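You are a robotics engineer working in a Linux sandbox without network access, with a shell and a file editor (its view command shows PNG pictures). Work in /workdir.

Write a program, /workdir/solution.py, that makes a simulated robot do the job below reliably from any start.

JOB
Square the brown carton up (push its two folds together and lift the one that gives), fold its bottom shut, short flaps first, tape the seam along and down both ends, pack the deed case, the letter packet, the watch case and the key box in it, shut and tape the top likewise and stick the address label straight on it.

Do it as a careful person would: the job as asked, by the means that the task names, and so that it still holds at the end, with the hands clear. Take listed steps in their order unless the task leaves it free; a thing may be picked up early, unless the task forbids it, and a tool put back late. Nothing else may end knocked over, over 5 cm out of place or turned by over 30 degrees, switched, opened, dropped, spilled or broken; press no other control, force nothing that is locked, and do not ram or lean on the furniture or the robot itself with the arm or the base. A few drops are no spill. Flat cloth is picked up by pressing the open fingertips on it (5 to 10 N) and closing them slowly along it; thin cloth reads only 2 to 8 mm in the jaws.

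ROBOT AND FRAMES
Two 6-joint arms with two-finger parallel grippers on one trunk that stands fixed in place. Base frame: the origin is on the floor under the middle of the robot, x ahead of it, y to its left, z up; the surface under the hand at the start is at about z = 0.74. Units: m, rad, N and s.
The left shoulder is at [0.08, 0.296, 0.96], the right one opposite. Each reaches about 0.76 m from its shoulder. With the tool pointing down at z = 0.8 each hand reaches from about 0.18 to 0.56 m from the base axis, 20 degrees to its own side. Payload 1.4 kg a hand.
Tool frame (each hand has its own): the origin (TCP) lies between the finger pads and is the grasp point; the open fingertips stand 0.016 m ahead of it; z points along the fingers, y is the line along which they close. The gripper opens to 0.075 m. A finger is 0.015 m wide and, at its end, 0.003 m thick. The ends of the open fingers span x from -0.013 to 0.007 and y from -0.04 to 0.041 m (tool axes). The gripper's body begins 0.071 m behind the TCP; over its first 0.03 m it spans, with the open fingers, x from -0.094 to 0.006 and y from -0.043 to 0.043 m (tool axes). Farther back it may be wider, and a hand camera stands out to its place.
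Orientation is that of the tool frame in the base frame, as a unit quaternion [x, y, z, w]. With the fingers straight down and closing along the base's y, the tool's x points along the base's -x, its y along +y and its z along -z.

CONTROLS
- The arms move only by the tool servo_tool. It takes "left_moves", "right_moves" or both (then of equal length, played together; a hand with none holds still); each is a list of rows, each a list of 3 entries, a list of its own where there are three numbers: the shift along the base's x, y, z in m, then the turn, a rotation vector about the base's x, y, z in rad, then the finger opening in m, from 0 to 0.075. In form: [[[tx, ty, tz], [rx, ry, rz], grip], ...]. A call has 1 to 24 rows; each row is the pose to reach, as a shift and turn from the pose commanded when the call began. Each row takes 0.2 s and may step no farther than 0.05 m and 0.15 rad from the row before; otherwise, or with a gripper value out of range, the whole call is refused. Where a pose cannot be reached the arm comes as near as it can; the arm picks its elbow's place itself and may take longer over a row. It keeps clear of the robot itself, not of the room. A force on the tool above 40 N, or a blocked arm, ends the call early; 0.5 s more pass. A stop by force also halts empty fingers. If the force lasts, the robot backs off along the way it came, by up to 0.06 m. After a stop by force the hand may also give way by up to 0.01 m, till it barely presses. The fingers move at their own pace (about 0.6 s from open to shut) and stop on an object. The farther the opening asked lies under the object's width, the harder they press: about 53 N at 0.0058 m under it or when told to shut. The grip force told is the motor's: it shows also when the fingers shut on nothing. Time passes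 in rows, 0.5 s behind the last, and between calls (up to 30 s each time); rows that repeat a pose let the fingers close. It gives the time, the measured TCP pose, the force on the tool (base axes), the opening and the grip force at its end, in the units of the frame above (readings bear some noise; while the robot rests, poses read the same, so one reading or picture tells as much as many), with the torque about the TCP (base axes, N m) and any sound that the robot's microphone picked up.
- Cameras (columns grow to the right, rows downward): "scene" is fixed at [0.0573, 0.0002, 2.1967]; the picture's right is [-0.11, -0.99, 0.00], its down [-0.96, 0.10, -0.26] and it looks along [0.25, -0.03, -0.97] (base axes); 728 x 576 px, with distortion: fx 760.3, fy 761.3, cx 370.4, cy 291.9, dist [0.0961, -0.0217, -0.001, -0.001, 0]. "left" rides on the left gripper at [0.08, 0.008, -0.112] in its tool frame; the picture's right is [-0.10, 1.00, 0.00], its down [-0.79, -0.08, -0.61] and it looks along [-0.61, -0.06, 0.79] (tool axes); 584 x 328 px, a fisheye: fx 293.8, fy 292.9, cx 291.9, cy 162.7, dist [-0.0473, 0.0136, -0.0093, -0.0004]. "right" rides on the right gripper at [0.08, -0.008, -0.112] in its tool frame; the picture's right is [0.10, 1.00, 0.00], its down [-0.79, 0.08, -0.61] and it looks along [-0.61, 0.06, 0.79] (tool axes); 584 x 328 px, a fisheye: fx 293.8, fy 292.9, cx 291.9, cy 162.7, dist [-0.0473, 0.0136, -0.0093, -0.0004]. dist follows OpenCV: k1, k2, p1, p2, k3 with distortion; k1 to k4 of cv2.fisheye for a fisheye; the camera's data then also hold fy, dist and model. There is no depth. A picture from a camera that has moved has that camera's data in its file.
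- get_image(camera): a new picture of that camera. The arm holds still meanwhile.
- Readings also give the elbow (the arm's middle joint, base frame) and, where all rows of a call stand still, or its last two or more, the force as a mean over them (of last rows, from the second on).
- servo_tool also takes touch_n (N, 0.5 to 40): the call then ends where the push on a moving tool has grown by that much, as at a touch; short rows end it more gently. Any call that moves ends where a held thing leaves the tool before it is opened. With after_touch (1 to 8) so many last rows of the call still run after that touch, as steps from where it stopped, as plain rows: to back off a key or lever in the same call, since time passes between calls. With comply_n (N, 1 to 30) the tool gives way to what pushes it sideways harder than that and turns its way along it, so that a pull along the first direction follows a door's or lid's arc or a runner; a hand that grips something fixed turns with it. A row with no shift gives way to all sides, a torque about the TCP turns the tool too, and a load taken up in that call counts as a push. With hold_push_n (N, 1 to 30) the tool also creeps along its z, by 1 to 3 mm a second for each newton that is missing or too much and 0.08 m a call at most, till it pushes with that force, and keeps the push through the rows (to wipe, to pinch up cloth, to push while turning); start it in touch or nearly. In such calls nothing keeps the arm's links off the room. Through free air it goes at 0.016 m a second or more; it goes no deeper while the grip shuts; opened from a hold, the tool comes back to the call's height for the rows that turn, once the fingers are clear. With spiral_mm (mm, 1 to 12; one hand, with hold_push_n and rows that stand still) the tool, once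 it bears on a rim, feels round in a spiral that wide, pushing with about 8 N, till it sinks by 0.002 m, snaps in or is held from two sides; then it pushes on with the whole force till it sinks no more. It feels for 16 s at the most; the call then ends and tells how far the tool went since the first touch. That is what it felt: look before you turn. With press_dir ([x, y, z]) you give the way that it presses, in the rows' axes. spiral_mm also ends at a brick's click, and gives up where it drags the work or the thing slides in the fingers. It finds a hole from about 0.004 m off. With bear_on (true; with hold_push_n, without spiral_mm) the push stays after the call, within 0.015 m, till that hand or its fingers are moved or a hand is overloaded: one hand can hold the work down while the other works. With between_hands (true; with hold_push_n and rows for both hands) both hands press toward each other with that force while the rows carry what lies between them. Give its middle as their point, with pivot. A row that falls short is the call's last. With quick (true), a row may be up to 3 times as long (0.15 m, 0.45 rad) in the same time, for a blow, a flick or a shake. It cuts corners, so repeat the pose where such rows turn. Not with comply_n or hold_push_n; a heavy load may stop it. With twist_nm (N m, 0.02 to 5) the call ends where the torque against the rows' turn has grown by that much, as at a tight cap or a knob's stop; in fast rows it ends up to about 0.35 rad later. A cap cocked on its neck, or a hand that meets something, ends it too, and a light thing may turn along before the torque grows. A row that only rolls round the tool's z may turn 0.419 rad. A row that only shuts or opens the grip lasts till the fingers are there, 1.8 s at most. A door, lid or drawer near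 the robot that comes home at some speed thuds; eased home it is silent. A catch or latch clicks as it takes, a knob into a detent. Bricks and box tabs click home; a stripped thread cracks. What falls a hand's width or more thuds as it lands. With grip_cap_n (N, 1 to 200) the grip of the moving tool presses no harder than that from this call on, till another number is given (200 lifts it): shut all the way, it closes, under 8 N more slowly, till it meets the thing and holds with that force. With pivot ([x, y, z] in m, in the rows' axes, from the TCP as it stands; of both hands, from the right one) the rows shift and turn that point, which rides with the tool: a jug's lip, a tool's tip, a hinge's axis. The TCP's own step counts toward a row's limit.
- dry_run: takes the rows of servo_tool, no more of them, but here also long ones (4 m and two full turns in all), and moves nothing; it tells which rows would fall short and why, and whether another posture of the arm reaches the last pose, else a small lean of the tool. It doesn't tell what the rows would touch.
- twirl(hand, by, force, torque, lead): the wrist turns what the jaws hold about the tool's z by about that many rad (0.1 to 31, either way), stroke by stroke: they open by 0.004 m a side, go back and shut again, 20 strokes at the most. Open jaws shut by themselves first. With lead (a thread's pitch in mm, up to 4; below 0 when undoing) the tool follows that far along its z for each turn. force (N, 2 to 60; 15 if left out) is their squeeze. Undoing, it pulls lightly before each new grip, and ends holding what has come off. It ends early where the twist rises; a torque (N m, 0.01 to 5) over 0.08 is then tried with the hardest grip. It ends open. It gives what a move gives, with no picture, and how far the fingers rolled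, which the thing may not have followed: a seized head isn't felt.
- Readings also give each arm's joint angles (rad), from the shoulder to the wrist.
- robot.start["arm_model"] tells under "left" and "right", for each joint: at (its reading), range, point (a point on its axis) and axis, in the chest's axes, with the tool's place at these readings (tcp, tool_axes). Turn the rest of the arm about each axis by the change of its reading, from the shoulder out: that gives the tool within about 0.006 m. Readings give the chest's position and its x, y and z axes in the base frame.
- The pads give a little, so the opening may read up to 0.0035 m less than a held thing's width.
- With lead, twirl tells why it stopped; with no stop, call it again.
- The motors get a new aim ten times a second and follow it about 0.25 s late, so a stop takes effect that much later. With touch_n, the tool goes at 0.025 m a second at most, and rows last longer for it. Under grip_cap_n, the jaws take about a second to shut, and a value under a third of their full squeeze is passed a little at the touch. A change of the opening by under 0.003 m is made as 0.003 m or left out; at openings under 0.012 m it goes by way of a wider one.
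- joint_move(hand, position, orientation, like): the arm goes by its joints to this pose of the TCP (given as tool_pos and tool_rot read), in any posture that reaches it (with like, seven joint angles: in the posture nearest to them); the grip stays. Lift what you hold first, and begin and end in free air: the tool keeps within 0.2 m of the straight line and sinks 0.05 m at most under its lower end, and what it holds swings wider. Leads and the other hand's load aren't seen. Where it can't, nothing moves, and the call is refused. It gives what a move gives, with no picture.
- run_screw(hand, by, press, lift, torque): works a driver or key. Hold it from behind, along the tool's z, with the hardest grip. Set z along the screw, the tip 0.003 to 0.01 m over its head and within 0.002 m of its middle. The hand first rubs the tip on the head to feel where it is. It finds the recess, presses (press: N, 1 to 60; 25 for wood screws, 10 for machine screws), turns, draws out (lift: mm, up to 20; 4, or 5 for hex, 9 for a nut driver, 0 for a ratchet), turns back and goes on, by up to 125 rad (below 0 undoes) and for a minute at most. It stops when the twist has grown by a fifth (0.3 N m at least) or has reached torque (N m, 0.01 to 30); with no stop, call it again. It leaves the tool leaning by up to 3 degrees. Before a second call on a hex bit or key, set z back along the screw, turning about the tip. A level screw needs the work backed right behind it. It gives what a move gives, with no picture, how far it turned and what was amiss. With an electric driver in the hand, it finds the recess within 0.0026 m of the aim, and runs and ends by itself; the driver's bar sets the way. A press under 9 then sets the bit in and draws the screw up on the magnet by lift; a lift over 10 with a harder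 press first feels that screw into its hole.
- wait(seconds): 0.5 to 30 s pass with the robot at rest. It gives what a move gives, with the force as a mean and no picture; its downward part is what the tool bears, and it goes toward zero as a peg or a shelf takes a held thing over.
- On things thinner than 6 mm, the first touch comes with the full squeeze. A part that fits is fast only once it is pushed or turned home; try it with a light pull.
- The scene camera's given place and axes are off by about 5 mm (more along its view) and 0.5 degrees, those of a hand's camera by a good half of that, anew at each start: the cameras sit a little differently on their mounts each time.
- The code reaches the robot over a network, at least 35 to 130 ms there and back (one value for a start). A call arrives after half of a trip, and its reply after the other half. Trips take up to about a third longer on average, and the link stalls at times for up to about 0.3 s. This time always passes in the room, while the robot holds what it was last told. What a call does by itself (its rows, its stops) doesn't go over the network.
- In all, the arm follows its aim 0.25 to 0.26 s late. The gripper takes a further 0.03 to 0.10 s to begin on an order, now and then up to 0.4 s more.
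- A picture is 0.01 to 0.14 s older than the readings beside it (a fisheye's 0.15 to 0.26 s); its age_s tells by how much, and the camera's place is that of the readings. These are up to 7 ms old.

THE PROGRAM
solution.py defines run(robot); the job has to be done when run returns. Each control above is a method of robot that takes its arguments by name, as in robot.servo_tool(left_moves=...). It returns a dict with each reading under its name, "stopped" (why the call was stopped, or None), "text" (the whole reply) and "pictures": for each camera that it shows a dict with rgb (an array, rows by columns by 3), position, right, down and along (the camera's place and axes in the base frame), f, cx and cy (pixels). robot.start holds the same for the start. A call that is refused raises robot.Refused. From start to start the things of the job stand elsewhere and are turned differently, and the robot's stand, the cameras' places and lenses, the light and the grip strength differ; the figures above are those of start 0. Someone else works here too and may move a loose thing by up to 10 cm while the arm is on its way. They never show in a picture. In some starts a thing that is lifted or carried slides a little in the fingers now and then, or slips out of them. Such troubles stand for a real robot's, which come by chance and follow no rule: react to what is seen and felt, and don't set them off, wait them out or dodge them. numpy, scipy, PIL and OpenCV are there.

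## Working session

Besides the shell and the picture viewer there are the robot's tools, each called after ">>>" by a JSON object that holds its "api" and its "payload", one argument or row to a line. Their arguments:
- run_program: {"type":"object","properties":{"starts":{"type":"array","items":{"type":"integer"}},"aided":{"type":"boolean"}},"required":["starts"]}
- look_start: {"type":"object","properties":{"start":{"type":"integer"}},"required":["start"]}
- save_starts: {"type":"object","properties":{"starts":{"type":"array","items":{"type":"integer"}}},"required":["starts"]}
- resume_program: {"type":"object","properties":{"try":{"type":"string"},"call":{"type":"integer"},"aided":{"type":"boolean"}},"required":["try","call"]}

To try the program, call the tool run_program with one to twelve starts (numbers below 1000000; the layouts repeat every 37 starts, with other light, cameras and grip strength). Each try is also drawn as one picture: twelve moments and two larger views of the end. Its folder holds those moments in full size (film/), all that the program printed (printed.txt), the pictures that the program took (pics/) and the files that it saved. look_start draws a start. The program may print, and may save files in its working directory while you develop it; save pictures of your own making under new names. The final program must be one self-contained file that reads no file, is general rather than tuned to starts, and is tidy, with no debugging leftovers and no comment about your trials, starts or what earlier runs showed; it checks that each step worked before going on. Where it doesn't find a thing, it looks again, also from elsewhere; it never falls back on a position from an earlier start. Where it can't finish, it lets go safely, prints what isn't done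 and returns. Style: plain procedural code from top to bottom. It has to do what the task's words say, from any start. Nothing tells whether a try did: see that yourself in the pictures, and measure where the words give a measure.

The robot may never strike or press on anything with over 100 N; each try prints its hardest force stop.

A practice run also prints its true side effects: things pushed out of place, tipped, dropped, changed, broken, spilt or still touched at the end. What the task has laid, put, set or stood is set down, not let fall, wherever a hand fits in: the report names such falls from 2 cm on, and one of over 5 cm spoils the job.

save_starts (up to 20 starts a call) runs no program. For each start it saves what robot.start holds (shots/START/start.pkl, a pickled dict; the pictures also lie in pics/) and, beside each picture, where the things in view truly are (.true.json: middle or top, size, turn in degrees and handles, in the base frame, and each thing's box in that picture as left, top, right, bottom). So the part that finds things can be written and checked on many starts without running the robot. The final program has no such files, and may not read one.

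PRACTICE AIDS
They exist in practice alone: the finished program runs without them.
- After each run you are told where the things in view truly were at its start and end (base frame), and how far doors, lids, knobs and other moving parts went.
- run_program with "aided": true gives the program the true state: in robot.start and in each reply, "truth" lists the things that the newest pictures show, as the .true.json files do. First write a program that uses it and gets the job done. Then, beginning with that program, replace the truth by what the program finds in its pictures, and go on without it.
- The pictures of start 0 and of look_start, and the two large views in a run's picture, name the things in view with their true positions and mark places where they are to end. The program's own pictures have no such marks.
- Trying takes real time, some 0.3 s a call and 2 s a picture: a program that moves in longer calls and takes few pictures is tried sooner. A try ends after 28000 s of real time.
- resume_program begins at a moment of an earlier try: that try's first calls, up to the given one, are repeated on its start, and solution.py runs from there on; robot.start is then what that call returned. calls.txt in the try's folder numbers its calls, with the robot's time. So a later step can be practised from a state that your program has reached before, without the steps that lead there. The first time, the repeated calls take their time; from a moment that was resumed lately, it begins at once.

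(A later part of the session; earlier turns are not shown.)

>>> {"api": "resume_program", "payload": {
  "try": "061_start19",
  "call": 168,
  "aided": true
}}

```text
start 19: the program ran to its end; ended at 270 s after 9 calls; force stops 0; side effects: cp carton back bottom is still touched; cp carton front bottom is still touched; cp gun is still touched; picture: runs/065_start19/film.png
truly, at the start (base frame, m): brown carton middle [0.45, 0.122, 0.742], turned -94.0 degrees; deed case middle [0.489, -0.445, 0.758], turned 113.0 degrees; brown carton inside top [0.405, 0.125, 0.823], turned -94.0 degrees; letter packet middle [0.308, 0.481, 0.752], turned 110.0 degrees; watch case middle [0.425, 0.538, 0.756], turned -101.0 degrees; key box middle [0.429, 0.348, 0.753], turned 77.0 degrees; address label middle [0.54, 0.38, 0.815], turned -90.0 degrees; brown carton back bottom flap middle [0.348, -0.031, 0.751], turned to 0.0 degrees (shut 90.0, open 0.0); brown carton front bottom flap middle [0.359, 0.128, 0.742], turned to 0.0 degrees (shut 90.0, open 0.0); brown carton back wall middle [0.439, -0.037, 0.751], turned to 178.0 degrees (shut 90.0, open 0.0); brown carton left bottom flap middle [0.365, 0.168, 0.748], turned to 0.0 degrees (shut 90.0, open 0.0); brown carton left wall middle [0.453, 0.162, 0.748], turned to 2.0 degrees (shut 90.0, open 0.0); label feeder middle [0.566, 0.38, 0.777], turned -90.0 degrees; brown carton back top flap middle [0.53, -0.043, 0.751], turned to 0.0 degrees (shut 90.0, open 0.0); brown carton left top flap middle [0.54, 0.157, 0.748], turned to 0.0 degrees (shut 90.0, open 0.0); brown carton front top flap middle [0.541, 0.116, 0.742], turned to 0.0 degrees (shut 90.0, open 0.0)
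truly, at the end (base frame, m): brown carton middle [0.337, -0.028, 0.871], turned -91.0 degrees; deed case middle [0.489, -0.445, 0.758], turned 113.0 degrees; brown carton inside top [0.419, -0.029, 0.916], turned -91.0 degrees; letter packet middle [0.308, 0.481, 0.752], turned 110.0 degrees; watch case middle [0.425, 0.538, 0.756], turned -101.0 degrees; key box middle [0.429, 0.348, 0.753], turned 77.0 degrees; address label middle [0.54, 0.38, 0.815], turned -90.0 degrees; brown carton left bottom flap middle [0.42, 0.051, 0.918], turned to 90.0 degrees (shut 90.0, open 0.0); red tape gun middle [0.431, -0.257, 1.005], turned 90.0 degrees; brown carton left wall middle [0.421, 0.092, 0.871], turned to 89.3 degrees (shut 90.0, open 0.0); brown carton front bottom flap middle [0.378, -0.028, 0.922], turned to 90.3 degrees (shut 90.0, open 0.0); brown carton back bottom flap middle [0.46, -0.031, 0.921], turned to 90.3 degrees (shut 90.0, open 0.0); brown carton back wall middle [0.501, -0.032, 0.871], turned to 90.7 degrees (shut 90.0, open 0.0); brown carton left top flap middle [0.42, 0.092, 0.784], turned to 0.0 degrees (shut 90.0, open 0.0); brown carton right bottom flap middle [0.418, -0.111, 0.918], turned to 90.0 degrees (shut 90.0, open 0.0); brown carton front top flap middle [0.341, -0.028, 0.78], turned to 5.5 degrees (shut 90.0, open 0.0)
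truly, parts that move: brown carton back bottom flap turns from 90 (shut) to 0 (open) degrees: 0 at the start, 0 to 90.3 on the way, 90.3 at the end; brown carton front bottom flap turns from 90 (shut) to 0 (open) degrees: 0 at the start, 0 to 90.3 on the way, 90.3 at the end; brown carton back wall turns from 90 (shut) to 0 (open) degrees: 178 at the start, 89.6 to 178 on the way, 90.7 at the end; brown carton left bottom flap turns from 90 (shut) to 0 (open) degrees: 0 at the start, 0 to 90 on the way, 90 at the end; brown carton left wall turns from 90 (shut) to 0 (open) degrees: 2 at the start, 2 to 90.4 on the way, 89.3 at the end; brown carton back top flap turns from 90 (shut) to 0 (open) degrees: 0 at the start, 0 to 0 on the way, 0 at the end; brown carton left top flap turns from 90 (shut) to 0 (open) degrees: 0 at the start, 0 to 0 on the way, 0 at the end; brown carton front top flap turns from 90 (shut) to 0 (open) degrees: 0 at the start, 0 to 5.5 on the way, 5.5 at the end
on t262 roller [ -0. -94.   3.] err [-0.  -4.1 -6.5] rot [-1.1  0.6 -0.6] F [-0.8, -0.8, 2.5] [0.58, 0.07, 0.0]
-0.85 t263 roller [  1. -93.   3.] err [ 0.8 -3.3 -6.7] rot [-1.3  0.6 -0.5] F [-0.4, -0.4, 2.2] [0.6, -0.03, 0.07]
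-0.95 t264 roller [  2. -93.   6.] err [ 1.7 -3.1 -3.8] rot [-1.3 -0.1 -0.2] F [-0.1, -1.0, 1.9] [0.56, 0.19, 0.07]
-1.05 t265 roller [  3. -94.   9.] err [ 2.5 -4.5 -1.3] rot [-1.  -0.2 -0.7] F [-0.2, -1.7, 2.1] [0.69, 0.24, 0.12]
-1.16 t266 roller [  5. -95.  11.] err [ 5.2 -4.6  0.8] rot [-0.5 -0.4 -1.3] F [-1.2, -3.6, 5.0] [0.73, 0.27, 0.37]
-1.16 t268 roller [ 13. -92.  11.] err [ 12.7 -12.2   0.7] rot [-0.5 -0.4 -3.5] F [-1.2, -5.6, 2.7] [0.72, 0.17, 0.19]
 t270 [-0.4, 0.1, 15.1] [-1.1, -1.5, -3.1] a [89.3] l[0.421, 0.092, 0.871] b[0.501, -0.032, 0.871] lb 90 rb 90 fb 90 bb 90 ft 6
```

```bash
cd /workdir; ls dev dev/src; wc -l dev/src/*.py dev/*.py; cat dev/src/a_core.py
```

```text
dev:
__pycache__
aim.py
body.py
calfit.py
calglob.py
calglob2.py
cam.py
ck
ck.py
dv.py
fake.py
gunik.py
kin.py
layouts.py
lib.py
orient.py
plan.py
reach.py
seq_clamp.py
sheet.py
src
t1.py
t2.py
t3.py
t4.py

dev/src:
a_core.py
b_route.py
c_see.py
d_things.py
e_carton.py
f_flaps.py
g_tape.py
  279 dev/src/a_core.py
   76 dev/src/b_route.py
  193 dev/src/c_see.py
  106 dev/src/d_things.py
   98 dev/src/e_carton.py
   25 dev/src/f_flaps.py
   41 dev/src/g_tape.py
   22 dev/aim.py
   37 dev/body.py
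   55 dev/calfit.py
   53 dev/calglob.py
   20 dev/calglob2.py
   43 dev/cam.py
    5 dev/ck.py
  132 dev/dv.py
   35 dev/fake.py
   23 dev/gunik.py
   45 dev/kin.py
   21 dev/layouts.py
  182 dev/lib.py
   18 dev/orient.py
   12 dev/plan.py
   12 dev/reach.py
   29 dev/seq_clamp.py
   23 dev/sheet.py
   17 dev/t1.py
   27 dev/t2.py
   18 dev/t3.py
    4 dev/t4.py
 1651 total
"""Squares up the brown carton, tapes its bottom, packs it, tapes its top and labels it."""
import cv2
import numpy as np
from scipy.optimize import least_squares
from scipy.spatial.transform import Rotation

HANDS = ("left", "right")
SIDE = {"left": 1, "right": -1}
X, Y, Z = np.eye(3)
DOWN = np.diag([-1.0, 1.0, -1.0])
TABLE = 0.74
OPEN = 0.075
TIP = np.array([-0.003, 0.0, 0.016])

JOINT_LOW = np.array([-2.583, -1.536, 0.35, -1.536, 0.035, -2.059])
JOINT_HIGH = np.array([3.019, 2.059, 3.054, 1.536, 3.107, 2.059])
STIFFNESS = np.array([290.0, 290.0, 290.0, 12.0, 13.5, 10.0])
MOUNTING_PLATE = (np.array([0.05, 0.0, 0.861]), np.eye(3), np.array([0.121, 0.425, 0.031]))

STATE = {}
ARM = {}
THINGS = {}


class Trouble(Exception):
    """A step did not work."""


# ---------------------------------------------------------------- geometry

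def unit(v):
    v = np.asarray(v, float)
    return v / np.linalg.norm(v, axis=-1, keepdims=True)


def rot(vector):
    return cv2.Rodrigues(np.asarray(vector, float))[0]


def rotvec(matrix):
    return Rotation.from_matrix(matrix).as_rotvec()


def yawed(angle):
    return rot([0, 0, angle])


def wrap(angle, period=2 * np.pi):
    return (angle + period / 2) % period - period / 2


def axes_from(z, x):
    """Axes with this z, and with x as near to the given one as may be."""
    z = unit(z)
    x = unit(x - z * np.dot(x, z))
    return np.column_stack([x, np.cross(z, x), z])


def box_corners(half):
    return np.array([[i, j, k] for i in (-1, 1) for j in (-1, 1) for k in (-1, 1)]) * half


def box_gap(centres, radii, box):
    """How far some balls stay from a box (middle, axes, half sizes)."""
    out = np.abs((centres - box[0]) @ box[1]) - box[2]
    return (np.linalg.norm(np.maximum(out, 0), axis=1) + np.minimum(out.max(1), 0) - radii).min()


# ---------------------------------------------------------------- the arms' build

def chain(hand, q):
    """Tool position, tool axes, and a point on and the axis of each joint."""
    s = SIDE[hand]
    axes = np.array([[0, 0, -s], Y, Y, Y, [-s, 0, 0], Y], float)
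    links = np.array([[0.06, 0.3 * s, 0.92], [0.02, 0, 0.04], [0, 0, 0.264], [-0.06, 0, 0.245], [0, 0, 0.074],
                      [0, 0, 0]])
    place, turn, points = np.zeros(3), np.eye(3), np.zeros((6, 3))
    for i in range(6):
        place = points[i] = place + turn @ links[i]
        turn = turn @ rot(axes[i] * q[i])
        axes[i] = turn @ axes[i]
    return place + turn @ [0.044, -0.1663 * s, 0], turn @ [[1, 0, 0], [0, 0, -s], [0, s, 0]], points, axes


def joints_for(hand, pose):
    """The joint angles that give a tool pose; None where it is too far off."""
    s = SIDE[hand]
    wrist = pose[0] - pose[1] @ [0.044, 0, 0.1663] - [0.06, 0.3 * s, 0.96]
    swing = np.arctan2(wrist[1], wrist[0])
    local = yawed(-swing) @ pose[1]
    pitch = np.arctan2(local[0, 2], local[2, 2]) % (2 * np.pi)
    out = np.hypot(wrist[0], wrist[1]) - 0.02 - 0.074 * np.sin(pitch)
    up = wrist[2] - 0.074 * np.cos(pitch)
    upper, lower = 0.264, np.hypot(0.06, 0.245)
    cosine = (out ** 2 + up ** 2 - upper ** 2 - lower ** 2) / (2 * upper * lower)
    if abs(cosine) > 1:
        return None
    bend = np.arccos(cosine)
    shoulder = np.arctan2(out, up) - np.arctan2(lower * np.sin(bend), upper + lower * cosine)
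    elbow = bend + np.arctan2(0.06, 0.245)
    return np.array([-s * swing, shoulder, elbow, wrap(pitch - shoulder - elbow),
                     np.arccos(np.clip(-s * local[1, 2], -1, 1)), np.arctan2(-s * local[1, 0], local[1, 1])])


def reach_margin(hand, pose):
    """How many radians the joints stay from their ends."""
    q = joints_for(hand, pose)
    return -1.0 if q is None else min((q - JOINT_LOW).min(), (JOINT_HIGH - q).min())


def hand_balls(opening):
    """Balls (x, y, z, radius) round fingers, gripper and camera; the first six are the fingers' ends."""
    half = opening / 2
    finger = [(-0.003, half + 0.002, 0.009, 0.007), (-0.008, half + 0.004, -0.008, 0.012),
              (-0.018, half + 0.006, -0.028, 0.018), (-0.012, half + 0.01, -0.055, 0.018),
              (-0.044, half + 0.01, -0.052, 0.02), (-0.076, half + 0.01, -0.058, 0.018),
              (-0.012, 0.025, -0.086, 0.022), (-0.044, 0.025, -0.086, 0.022), (-0.076, 0.025, -0.086, 0.022)]
    balls = [(x, s * y, z, r) for x, y, z, r in finger for s in (-1, 1)]
    balls += [(-0.044, 0, z, 0.034) for z in (-0.115, -0.14, -0.166)]
    return np.array(balls + [(0.04, 0, -0.115, 0.018), (0.085, 0, -0.122, 0.03)])


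def arm_balls(hand, pose, opening):
    """Centres and radii of balls round the hand, what it holds, the wrist and the arm."""
    balls = np.vstack([hand_balls(opening), ARM[hand]["held balls"]])
    centres, radii = pose[0] + balls[:, :3] @ pose[1].T, balls[:, 3]
    q = joints_for(hand, pose)
    if q is None:
        return centres, radii
    _, _, points, axes = chain(hand, q)
    motor = points[4] + np.outer([0.03, 0.068], axes[4] * SIDE[hand])
    links = [np.linspace(points[1], points[2], 5)[1:4], np.linspace(points[2], points[3], 6)]
    return np.vstack([centres, motor, *links]), np.r_[radii, 0.04, 0.04, [0.045] * 3, 0.05, [0.04] * 4, 0.045]


def arms_gap(one, other):
    return (np.linalg.norm(one[0][:, None] - other[0], axis=2) - one[1][:, None] - other[1]).min()


def joint_torques(hand, q, loads):
    """What outer forces (point in the tool's frame, force) do at the joints."""
    place, turn, points, axes = chain(hand, q)
    return sum(((axes * np.cross(place + turn @ at - points, force)).sum(1) for at, force in loads), np.zeros(6))


# ---------------------------------------------------------------- moving
# A pose is (position, axes) or (position, axes, push): where the tool truly is to be, and with
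# what force it is to bear on the work there. The soft joints are commanded beyond it to match.

def read_joints(hand):
    return np.array(STATE["reply"][hand + "_joint angles"])[[0, 1, 3, 4, 5, 6]]


def read_pose(hand):
    reply = STATE["reply"]
    return np.array(reply[hand + "_tool_pos"], float), Rotation.from_quat(reply[hand + "_tool_rot"]).as_matrix()


def true_pose(hand):
    place, turn, _, _ = chain(hand, read_joints(hand) + ARM[hand]["offset"])
    return place + ARM[hand]["shift"], turn


def opening_of(hand):
    return STATE["reply"][hand + "_gripper_width"]


def begin(robot):
    STATE.update(robot=robot, reply=robot.start, table={}, work=None)
    THINGS.clear()
    for hand in HANDS:
        ARM[hand] = {"sent": read_pose(hand), "aim": read_pose(hand), "opening": min(OPEN, opening_of(hand)),
                     "offset": np.zeros(6), "shift": np.zeros(3), "mount": np.zeros(6), "trim": np.zeros(6),
                     "weight": [], "point": TIP, "held balls": np.zeros((0, 4))}


def command_for(hand, pose):
    arm = ARM[hand]
    q = joints_for(hand, (pose[0] - arm["shift"], pose[1]))
    if q is None:
        raise Trouble("a place is out of the %s arm's reach" % hand)
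    loads = arm["weight"] + [(arm["point"], -np.asarray(push, float)) for push in pose[2:]]
    q = q - arm["offset"] + arm["trim"] - joint_torques(hand, q, loads) / STIFFNESS
    return chain(hand, np.clip(q, JOINT_LOW + 0.01, JOINT_HIGH - 0.01))[:2]


def between(a, b, count):
    """Poses in even steps from a (left out) to b."""
    turn = rotvec(b[1] @ a[1].T)
    pushes = [np.asarray(pose[2], float) if len(pose) > 2 else np.zeros(3) for pose in (a, b)]
    return [(a[0] + (b[0] - a[0]) * t, rot(turn * t) @ a[1], pushes[0] + (pushes[1] - pushes[0]) * t)
            for t in np.arange(1, count + 1) / count]


def steps_between(a, b, step, turn):
    return max(1, int(np.ceil(max(np.linalg.norm(b[0] - a[0]) / step, np.linalg.norm(rotvec(b[1] @ a[1].T)) / turn))))


def play(paths, jaws=(), **options):
    """Runs lists of poses, one list a hand, side by side, while the jaws named go evenly to new openings.
    Tells whether they ran to their end."""
    rows, last = {hand: [] for hand in paths}, {hand: ARM[hand]["sent"] for hand in paths}
    for i in range(max(map(len, paths.values()))):
        ahead = {hand: command_for(hand, path[min(i, len(path) - 1)]) for hand, path in paths.items()}
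        count = max(steps_between(last[hand], ahead[hand], 0.048, 0.147) for hand in paths)
        for hand in paths:
            rows[hand] += between(last[hand], ahead[hand], count)
        last = ahead
    total = max(map(len, rows.values()))
    openings = {hand: np.linspace(ARM[hand]["opening"], dict(jaws).get(hand, ARM[hand]["opening"]), total + 1)[1:]
                for hand in paths}
    for part in np.array_split(np.arange(total), -(-total // 24)):
        moves = {}
        for hand in paths:
            place, turn = ARM[hand]["sent"]
            moves[hand + "_moves"] = [[(rows[hand][i][0] - place).tolist(), rotvec(rows[hand][i][1] @ turn.T).tolist(),
                                       float(openings[hand][i])] for i in part]
            ARM[hand]["opening"] = openings[hand][part[-1]]
        reply = STATE["reply"] = STATE["robot"].servo_tool(**moves, **options)
        if reply["stopped"]:
            for hand in paths:
                way = [ARM[hand]["sent"]] + [rows[hand][i] for i in part]
                ARM[hand].update(sent=pose_at_stop(hand, way), aim=true_pose(hand))
            return False
        for hand in paths:
            ARM[hand]["sent"] = rows[hand][part[-1]][:2]
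    for hand, path in paths.items():
        ARM[hand]["aim"] = path[-1]
    return True


def motor_torques(hand):
    """What the joints bear beyond the arm's own weight."""
    place, _, points, axes = chain(hand, read_joints(hand))
    force, torque = (np.array(STATE["reply"][hand + name]) for name in ("_force", "_ft_torque"))
    return (axes * (np.cross(place - points, force) + torque)).sum(1)


def pose_at_stop(hand, way):
    """The pose that stays commanded when a call has ended early."""
    if "row's line" not in STATE["reply"]["stopped"]:
        return read_pose(hand)
    poses = [pose[:2] for a, b in zip(way, way[1:]) for pose in between(a, b, 20)]
    return min(poses, key=lambda pose: np.linalg.norm(pose[0] - read_pose(hand)[0]))


def lines(ways, step, turn):
    paths, last = {hand: [] for hand in ways}, {hand: ARM[hand]["aim"] for hand in ways}
    for i in range(max(map(len, ways.values()))):
        ahead = {hand: way[min(i, len(way) - 1)] for hand, way in ways.items()}
        count = max(steps_between(last[hand], ahead[hand], step, turn) for hand in ways)
        for hand in ways:
            paths[hand] += between(last[hand], ahead[hand], count)
        last = ahead
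    return paths


def move(ways, step=0.03, turn=0.12, **options):
    """Goes in straight lines through the given poses, the hands in step."""
    return play(lines(ways, step, turn), **options)


def shifted(pose, by, push=(0, 0, 0)):
    return pose[0] + by, pose[1], np.asarray(push, float)


def tip_pose(point, axes, push=(0, 0, 0)):
    """The tool pose that has the fingertips at a point."""
    return point - axes @ TIP, axes, np.asarray(push, float)


def set_opening(hands, opening, **options):
    for hand in hands:
        ARM[hand]["opening"] = opening
    return play({hand: [ARM[hand]["aim"]] for hand in hands}, **options)


def pause(seconds=0.5):
    STATE["reply"] = STATE["robot"].wait(seconds=seconds)
```

```bash
cd /workdir; cat dev/src/b_route.py dev/src/e_carton.py dev/src/f_flaps.py dev/src/g_tape.py
```

```text
# ---------------------------------------------------------------- finding a free way

def other_hand(hand):
    return HANDS[1 - HANDS.index(hand)]


def gaps(hand, pose, beside=None, ignore=(), opening=None):
    """How far the arm stays from the table, the robot, the other arm (its balls) and each known thing."""
    centres, radii = balls = arm_balls(hand, pose, ARM[hand]["opening"] if opening is None else opening)
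    found = [(centres[:, 2] - radii).min() - TABLE, box_gap(centres, radii, MOUNTING_PLATE) - 0.005]
    found += [box_gap(centres, radii, box) for name, thing in THINGS.items() if name not in ignore
              for box in thing["boxes"]]
    return np.array(found + ([arms_gap(balls, beside) - 0.01] if beside else []))


def balls_now(hand):
    return arm_balls(hand, ARM[hand]["aim"], ARM[hand]["opening"])


def swing(hand, a, b, pace):
    """Poses along which the joints go evenly from one set of angles to another."""
    coarse = [chain(hand, q)[:2] for q in np.linspace(a, b, 7)]
    count = sum(steps_between(p, r, 0.004 * pace, 0.0135 * pace) for p, r in zip(coarse, coarse[1:]))
    return [chain(hand, q)[:2] for q in np.linspace(a, b, count // 10 + 2)[1:]]


def route(hand, goal, beside, pace):
    """A way that keeps clear of everything, through up to two halts; None if there is none."""
    start = ARM[hand]["aim"]
    first, last = joints_for(hand, start), joints_for(hand, goal)
    if last is None or arms_gap(arm_balls(hand, goal, ARM[hand]["opening"]), beside) < 0.005:
        return None
    needed = np.minimum(np.minimum(gaps(hand, start, beside), gaps(hand, goal, beside)) - 0.003, 0.022)
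    random = np.random.default_rng(0)
    ways = [[]]
    for spread in np.linspace(0.15, 0.9, 150):
        shares = np.sort(random.uniform(0, 1, random.integers(1, 3)))
        halts = [first + (last - first) * t + random.normal(0, spread, 6) * [0.6, 0.6, 0.6, 1, 1, 1] - [0, 0.2, 0.1, 0, 0, 0]
                 for t in shares]
        ways.append([np.clip(q, JOINT_LOW + 0.15, JOINT_HIGH - 0.15) for q in halts])
    ways = sorted(([first, *halts, last] for halts in ways), key=lambda w: np.linalg.norm(np.diff(w, axis=0), axis=1).sum())
    for way in ways:
        path = [pose for a, b in zip(way, way[1:]) for pose in swing(hand, a, b, pace)]
        if all((gaps(hand, pose, beside) >= needed).all() and reach_margin(hand, pose) > -0.02 for pose in path):
            return path
    return None


def travel(goals, pace=1.0):
    """Takes hands through free air to poses: at once where that is safe, else one after the other."""
    for order in (list(goals), list(goals)[::-1]):
        balls, paths = {hand: balls_now(hand) for hand in HANDS}, {}
        for hand in order:
            paths[hand] = route(hand, goals[hand], balls[other_hand(hand)], pace)
            balls[hand] = arm_balls(hand, goals[hand], ARM[hand]["opening"])
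        if all(paths.values()):
            break
    else:
        raise Trouble("there is no free way for the arm")
    together = len(paths) == 2 and all(
        arms_gap(*(arm_balls(hand, path[min(i, len(path) - 1)], OPEN) for hand, path in paths.items())) > 0.03
        for i in range(max(map(len, paths.values()))))
    for group in [paths] if together else [{hand: path} for hand, path in paths.items()]:
        if not play(group):
            return False
    return True


def park_pose(hand):
    return chain(hand, [1.2 * -1, -0.25, 1.9, 1.2, 1.57, 0])[:2]


def park(hands=HANDS):
    travel({hand: park_pose(hand) for hand in hands})


# ---------------------------------------------------------------- squaring and turning the carton

HALF = np.array([0.051, 0.123, 0.083])
EDGE = np.array([0.007, 0.0, 0.016])
SPREAD = 0.06


def carton_panels(angle=np.pi / 2, bottom=(0, 0, 0, 0), top=(0, 0, 0, 0)):
    """Boxes (middle, axes, half sizes) of the left, right, front and back walls, and of their bottom and top flaps.
    The carton's axes: x from its bottom to its top, y to the left, z from its front wall to its back wall."""
    rise = np.array([0, -np.cos(angle), np.sin(angle)])
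    out = np.cross(rise, X)
    sides = [(0.12 * Y, out, 0.08, 0.047), (-0.12 * Y, -out, 0.08, 0.047), (-0.08 * rise, -Z, 0.12, 0.051), (0.08 * rise, Z, 0.12, 0.051)]
    panels = [(at + 0.0016 * normal, axes_from(normal, X), np.array([height, width, 0.0016])) for at, normal, width, height in sides]
    for end, folds in ((-1, bottom), (1, top)):
        for (at, normal, width, height), fold in zip(sides, folds):
            along = end * X * np.cos(fold) - normal * np.sin(fold)
            face = normal * np.cos(fold) + end * X * np.sin(fold)
            panels.append((at + end * height * X + 0.0016 * face + 0.04 * along, axes_from(face, along),
                           np.array([0.04, width - 0.002, 0.0016])))
    return panels


def carried(boxes, middle, axes):
    return [(middle + axes @ at, axes @ turn, half) for at, turn, half in boxes]


def edge_pose(point, axes, push=(0, 0, 0)):
    """The tool pose that has the fingertips' edge on the camera's side at a point."""
    return point - axes @ EDGE, axes, np.asarray(push, float)


def inward(hand, lean, swing=0.0):
    """Tool axes that lean away from the carton's end, camera over it, and are swung about its length."""
    s = SIDE[hand]
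    return rot([0, swing, 0]) @ rot([-s * lean, 0, 0]) @ axes_from(-Z, -s * Y)


def on_carton(hand, middle, axes, point, lean, swing, push):
    return edge_pose(middle + axes @ point, axes @ inward(hand, lean, swing), axes @ push)


def folds_held(spot, force, angle=0.035, lean=0.7, gap=0.0, above=0.0, opening=0.0):
    """Both hands' fingers in the folds, when the end walls have risen by an angle.
    Where the right jaws are open, it is their inner finger that lies in the fold."""
    middle, axes = placed(np.zeros(3), spot), yawed(spot[2])
    wall = np.array([0, -np.cos(angle), np.sin(angle)])
    points = {"left": [0, 0.12 + gap, 0.0025 + above],
              "right": 0.161 * wall + [0, -0.118 - gap, 0.0025 + above] - opening / 2 * rot([lean, 0, 0]) @ Y}
    pushes = {"left": [0, -force * np.cos(angle) - np.sin(angle), 0 if above else -1.5],
              "right": -force * wall + Y * np.sin(angle)}
    return {hand: tip_pose(middle + axes @ points[hand], axes @ rot([-SIDE[hand] * lean, 0, 0]) @ DOWN, axes @ pushes[hand])
            for hand in HANDS}


def clamped(middle, axes, grip, force, gap=0.0, lean=1.0):
    """Both hands' open fingers on the end walls; grip is (x, z, swing) in the carton's axes."""
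    return {hand: on_carton(hand, middle, axes, [grip[0], s * (HALF[1] + gap), grip[1]], lean, grip[2], [0, -s * force, 0])
            for hand, s in SIDE.items()}


def together(poses):
    return {hand: [both[hand] for both in poses] for hand in poses[0]}


def raise_walls(spot):
    """Pushes the flat carton's folds together and lifts the right one till the end walls stand upright."""
    play(together([folds_held(spot, force) for force in np.linspace(2, 16, 6)]
                  + [folds_held(spot, 16, angle) for angle in np.linspace(0.035, 0.2, 5)]))
    play(together([folds_held(spot, np.interp(angle, [0.2, 0.6], [14, 6]), angle) for angle in np.linspace(0.2, 0.75, 7)]))
    play(together([folds_held(spot, 6, 0.75, opening=w) for w in np.linspace(0, SPREAD, 5)[1:]]), {"right": SPREAD})
    play(together([folds_held(spot, 6, angle, opening=SPREAD) for angle in np.linspace(0.75, np.pi / 2, 10)]))


def change_to_end_walls(spot, grip):
    """Takes the fingers from the folds to the end walls, one finger always keeping the carton from springing back."""
    middle, axes = placed(HALF[2] * Z, spot), yawed(spot[2])
    low = (grip[0], -0.012, grip[2])
    move({"left": [folds_held(spot, 0, np.pi / 2, gap=0.02, above=0.002)["left"],
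                   folds_held(spot, 0, np.pi / 2, gap=0.025, above=0.05)["left"], clamped(middle, axes, low, 0, 0.02)["left"]]})
    set_opening(["left"], SPREAD)
    move({"left": [clamped(middle, axes, low, 0, 0.015)["left"], clamped(middle, axes, low, 0, 0.001)["left"]]}, 0.01)
    start, wall = ARM["right"]["aim"], axes @ inward("right", 1.0, grip[2])
    upper, lower = EDGE + SPREAD / 2 * Y, EDGE - SPREAD / 2 * Y
    corner = start[0] + start[1] @ (TIP + SPREAD / 2 * Y)
    tilts = [pose[1] for pose in between(start, (start[0], rot(-0.06 * axes[:, 0]) @ wall), 12)]
    play({"right": [(corner - turn @ (upper + (TIP - EDGE) * share), turn, start[2])
                    for turn, share in zip(tilts, np.linspace(1, 0, 12))]})
    foot = corner + wall @ (lower - upper) - 0.004 * axes[:, 1]
    tilted = rot(0.22 * axes[:, 0]) @ wall
    down = middle + axes @ [grip[0], -HALF[1], grip[1]] + wall @ (lower - EDGE)
    move({"left": [clamped(middle, axes, low, 3)["left"]],
          "right": [(foot - tilted @ lower, tilted, 3 * axes[:, 1])]}, 0.006, 0.05)
    move({"left": [clamped(middle, axes, low, 3)["left"]] * 2,
          "right": [(down + 0.012 * Z - tilted @ lower, tilted, 3 * axes[:, 1]),
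                    shifted(clamped(middle, axes, grip, 0)["right"], 0.008 * Z, 4 * axes[:, 1])]}, 0.006, 0.05)


# ---------------------------------------------------------------- folding the flaps
# A rim is (middle, axes) of the carton's upper opening: x across it, away from the robot, y along it, z up.
# A flap is named by the direction in which its wall faces.

CARD = 0.0032


def on_flap(hand, rim, side, fold=0.0, lean=0.0, tilt=0.3, opening=CARD, force=0.0, reach=0.05, aside=0.015):
    """The outer finger's tip on the outer face of a flap that is folded in by an angle. The tool leans
    outward across the hinge, and is tilted along it toward its camera's side."""
    camera = -X if side[1] else SIDE[hand] * Y
    along, face = Z * np.cos(fold) - side * np.sin(fold), side * np.cos(fold) + Z * np.sin(fold)
    point = side * [0.08, 0.12, 0] - 0.004 * abs(side[1]) * Z + aside * camera + reach * along + CARD * face
    leaning = rot(lean * np.cross(Z, side))
    axes = leaning @ axes_from(-Z * np.cos(tilt) - camera * np.sin(tilt), camera)
    return tip_pose(rim[0] + rim[1] @ (point - leaning @ side * opening / 2), rim[1] @ axes, rim[1] @ face * -force)


def astride_short_flaps(rim, angle, **options):
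    """Both hands astride the short flaps, when the end walls stand at an angle to the long walls."""
    axes = rim[1] @ yawed(angle - np.pi / 2)
    return {hand: on_flap(hand, (rim[0] + 0.12 * s * (rim[1] - axes)[:, 1], axes), s * Y, **options)
            for hand, s in SIDE.items()}


# ---------------------------------------------------------------- the tape gun
# Its axes as it lies on the table: x from the handle to the nose, z up; the origin is under its middle.

ROLLER = np.array([0.142, -0.049, 0.034])
GUN_BALLS = np.array([(x, -0.017, 0.029, 0.019) for x in (-0.14, -0.11, -0.08)]
                     + [(0.033 + 0.03 * np.cos(a), 0.007 + 0.03 * np.sin(a), 0.031, 0.03) for a in np.arange(6) * 1.047]
                     + [(0.095, -0.03, 0.031, 0.028), (0.128, -0.036, 0.031, 0.028)])


def gun_grip(flipped, slant, along):
    """The tool's pose on the handle, in the gun's axes."""
    return np.array([along, -0.017, 0.029]), rot([0, -slant, 0]) @ yawed(np.pi * flipped) @ DOWN


def on_gun(place, axes, grip, push=(0, 0, 0)):
    return place + axes @ grip[0], axes @ grip[1], np.asarray(push, float)


def at_gun(spot, grip, above=0.0):
    return on_gun(placed(above * Z, spot), yawed(spot[2]), grip)


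def carry_gun(grip, share=1.0):
    """Tells the right arm what it holds."""
    def seen(points):
        return (points - grip[0]) @ grip[1]

    ARM["right"].update({"weight": [(seen(np.array([0.022, 0.004, 0.032])), -4.5 * share * Z)], "point": seen(ROLLER),
                         "held balls": np.column_stack([seen(GUN_BALLS[:, :3]), GUN_BALLS[:, 3]])})


def carry_nothing(hand):
    ARM[hand].update({"weight": [], "point": TIP, "held balls": np.zeros((0, 4))})


def rolling(rim, grip, along, above, lean, push=(0, 0, 0), across=0.0):
    """The tool pose that has the roller's middle at a place over the seam, the handle leaning to the left."""
    axes = rim[1] @ rot([-lean, 0, 0]) @ np.column_stack([-Z, -Y, -X])
    return on_gun(rim[0] + rim[1] @ [across, along, above] - axes @ ROLLER, axes, grip, rim[1] @ push)
```

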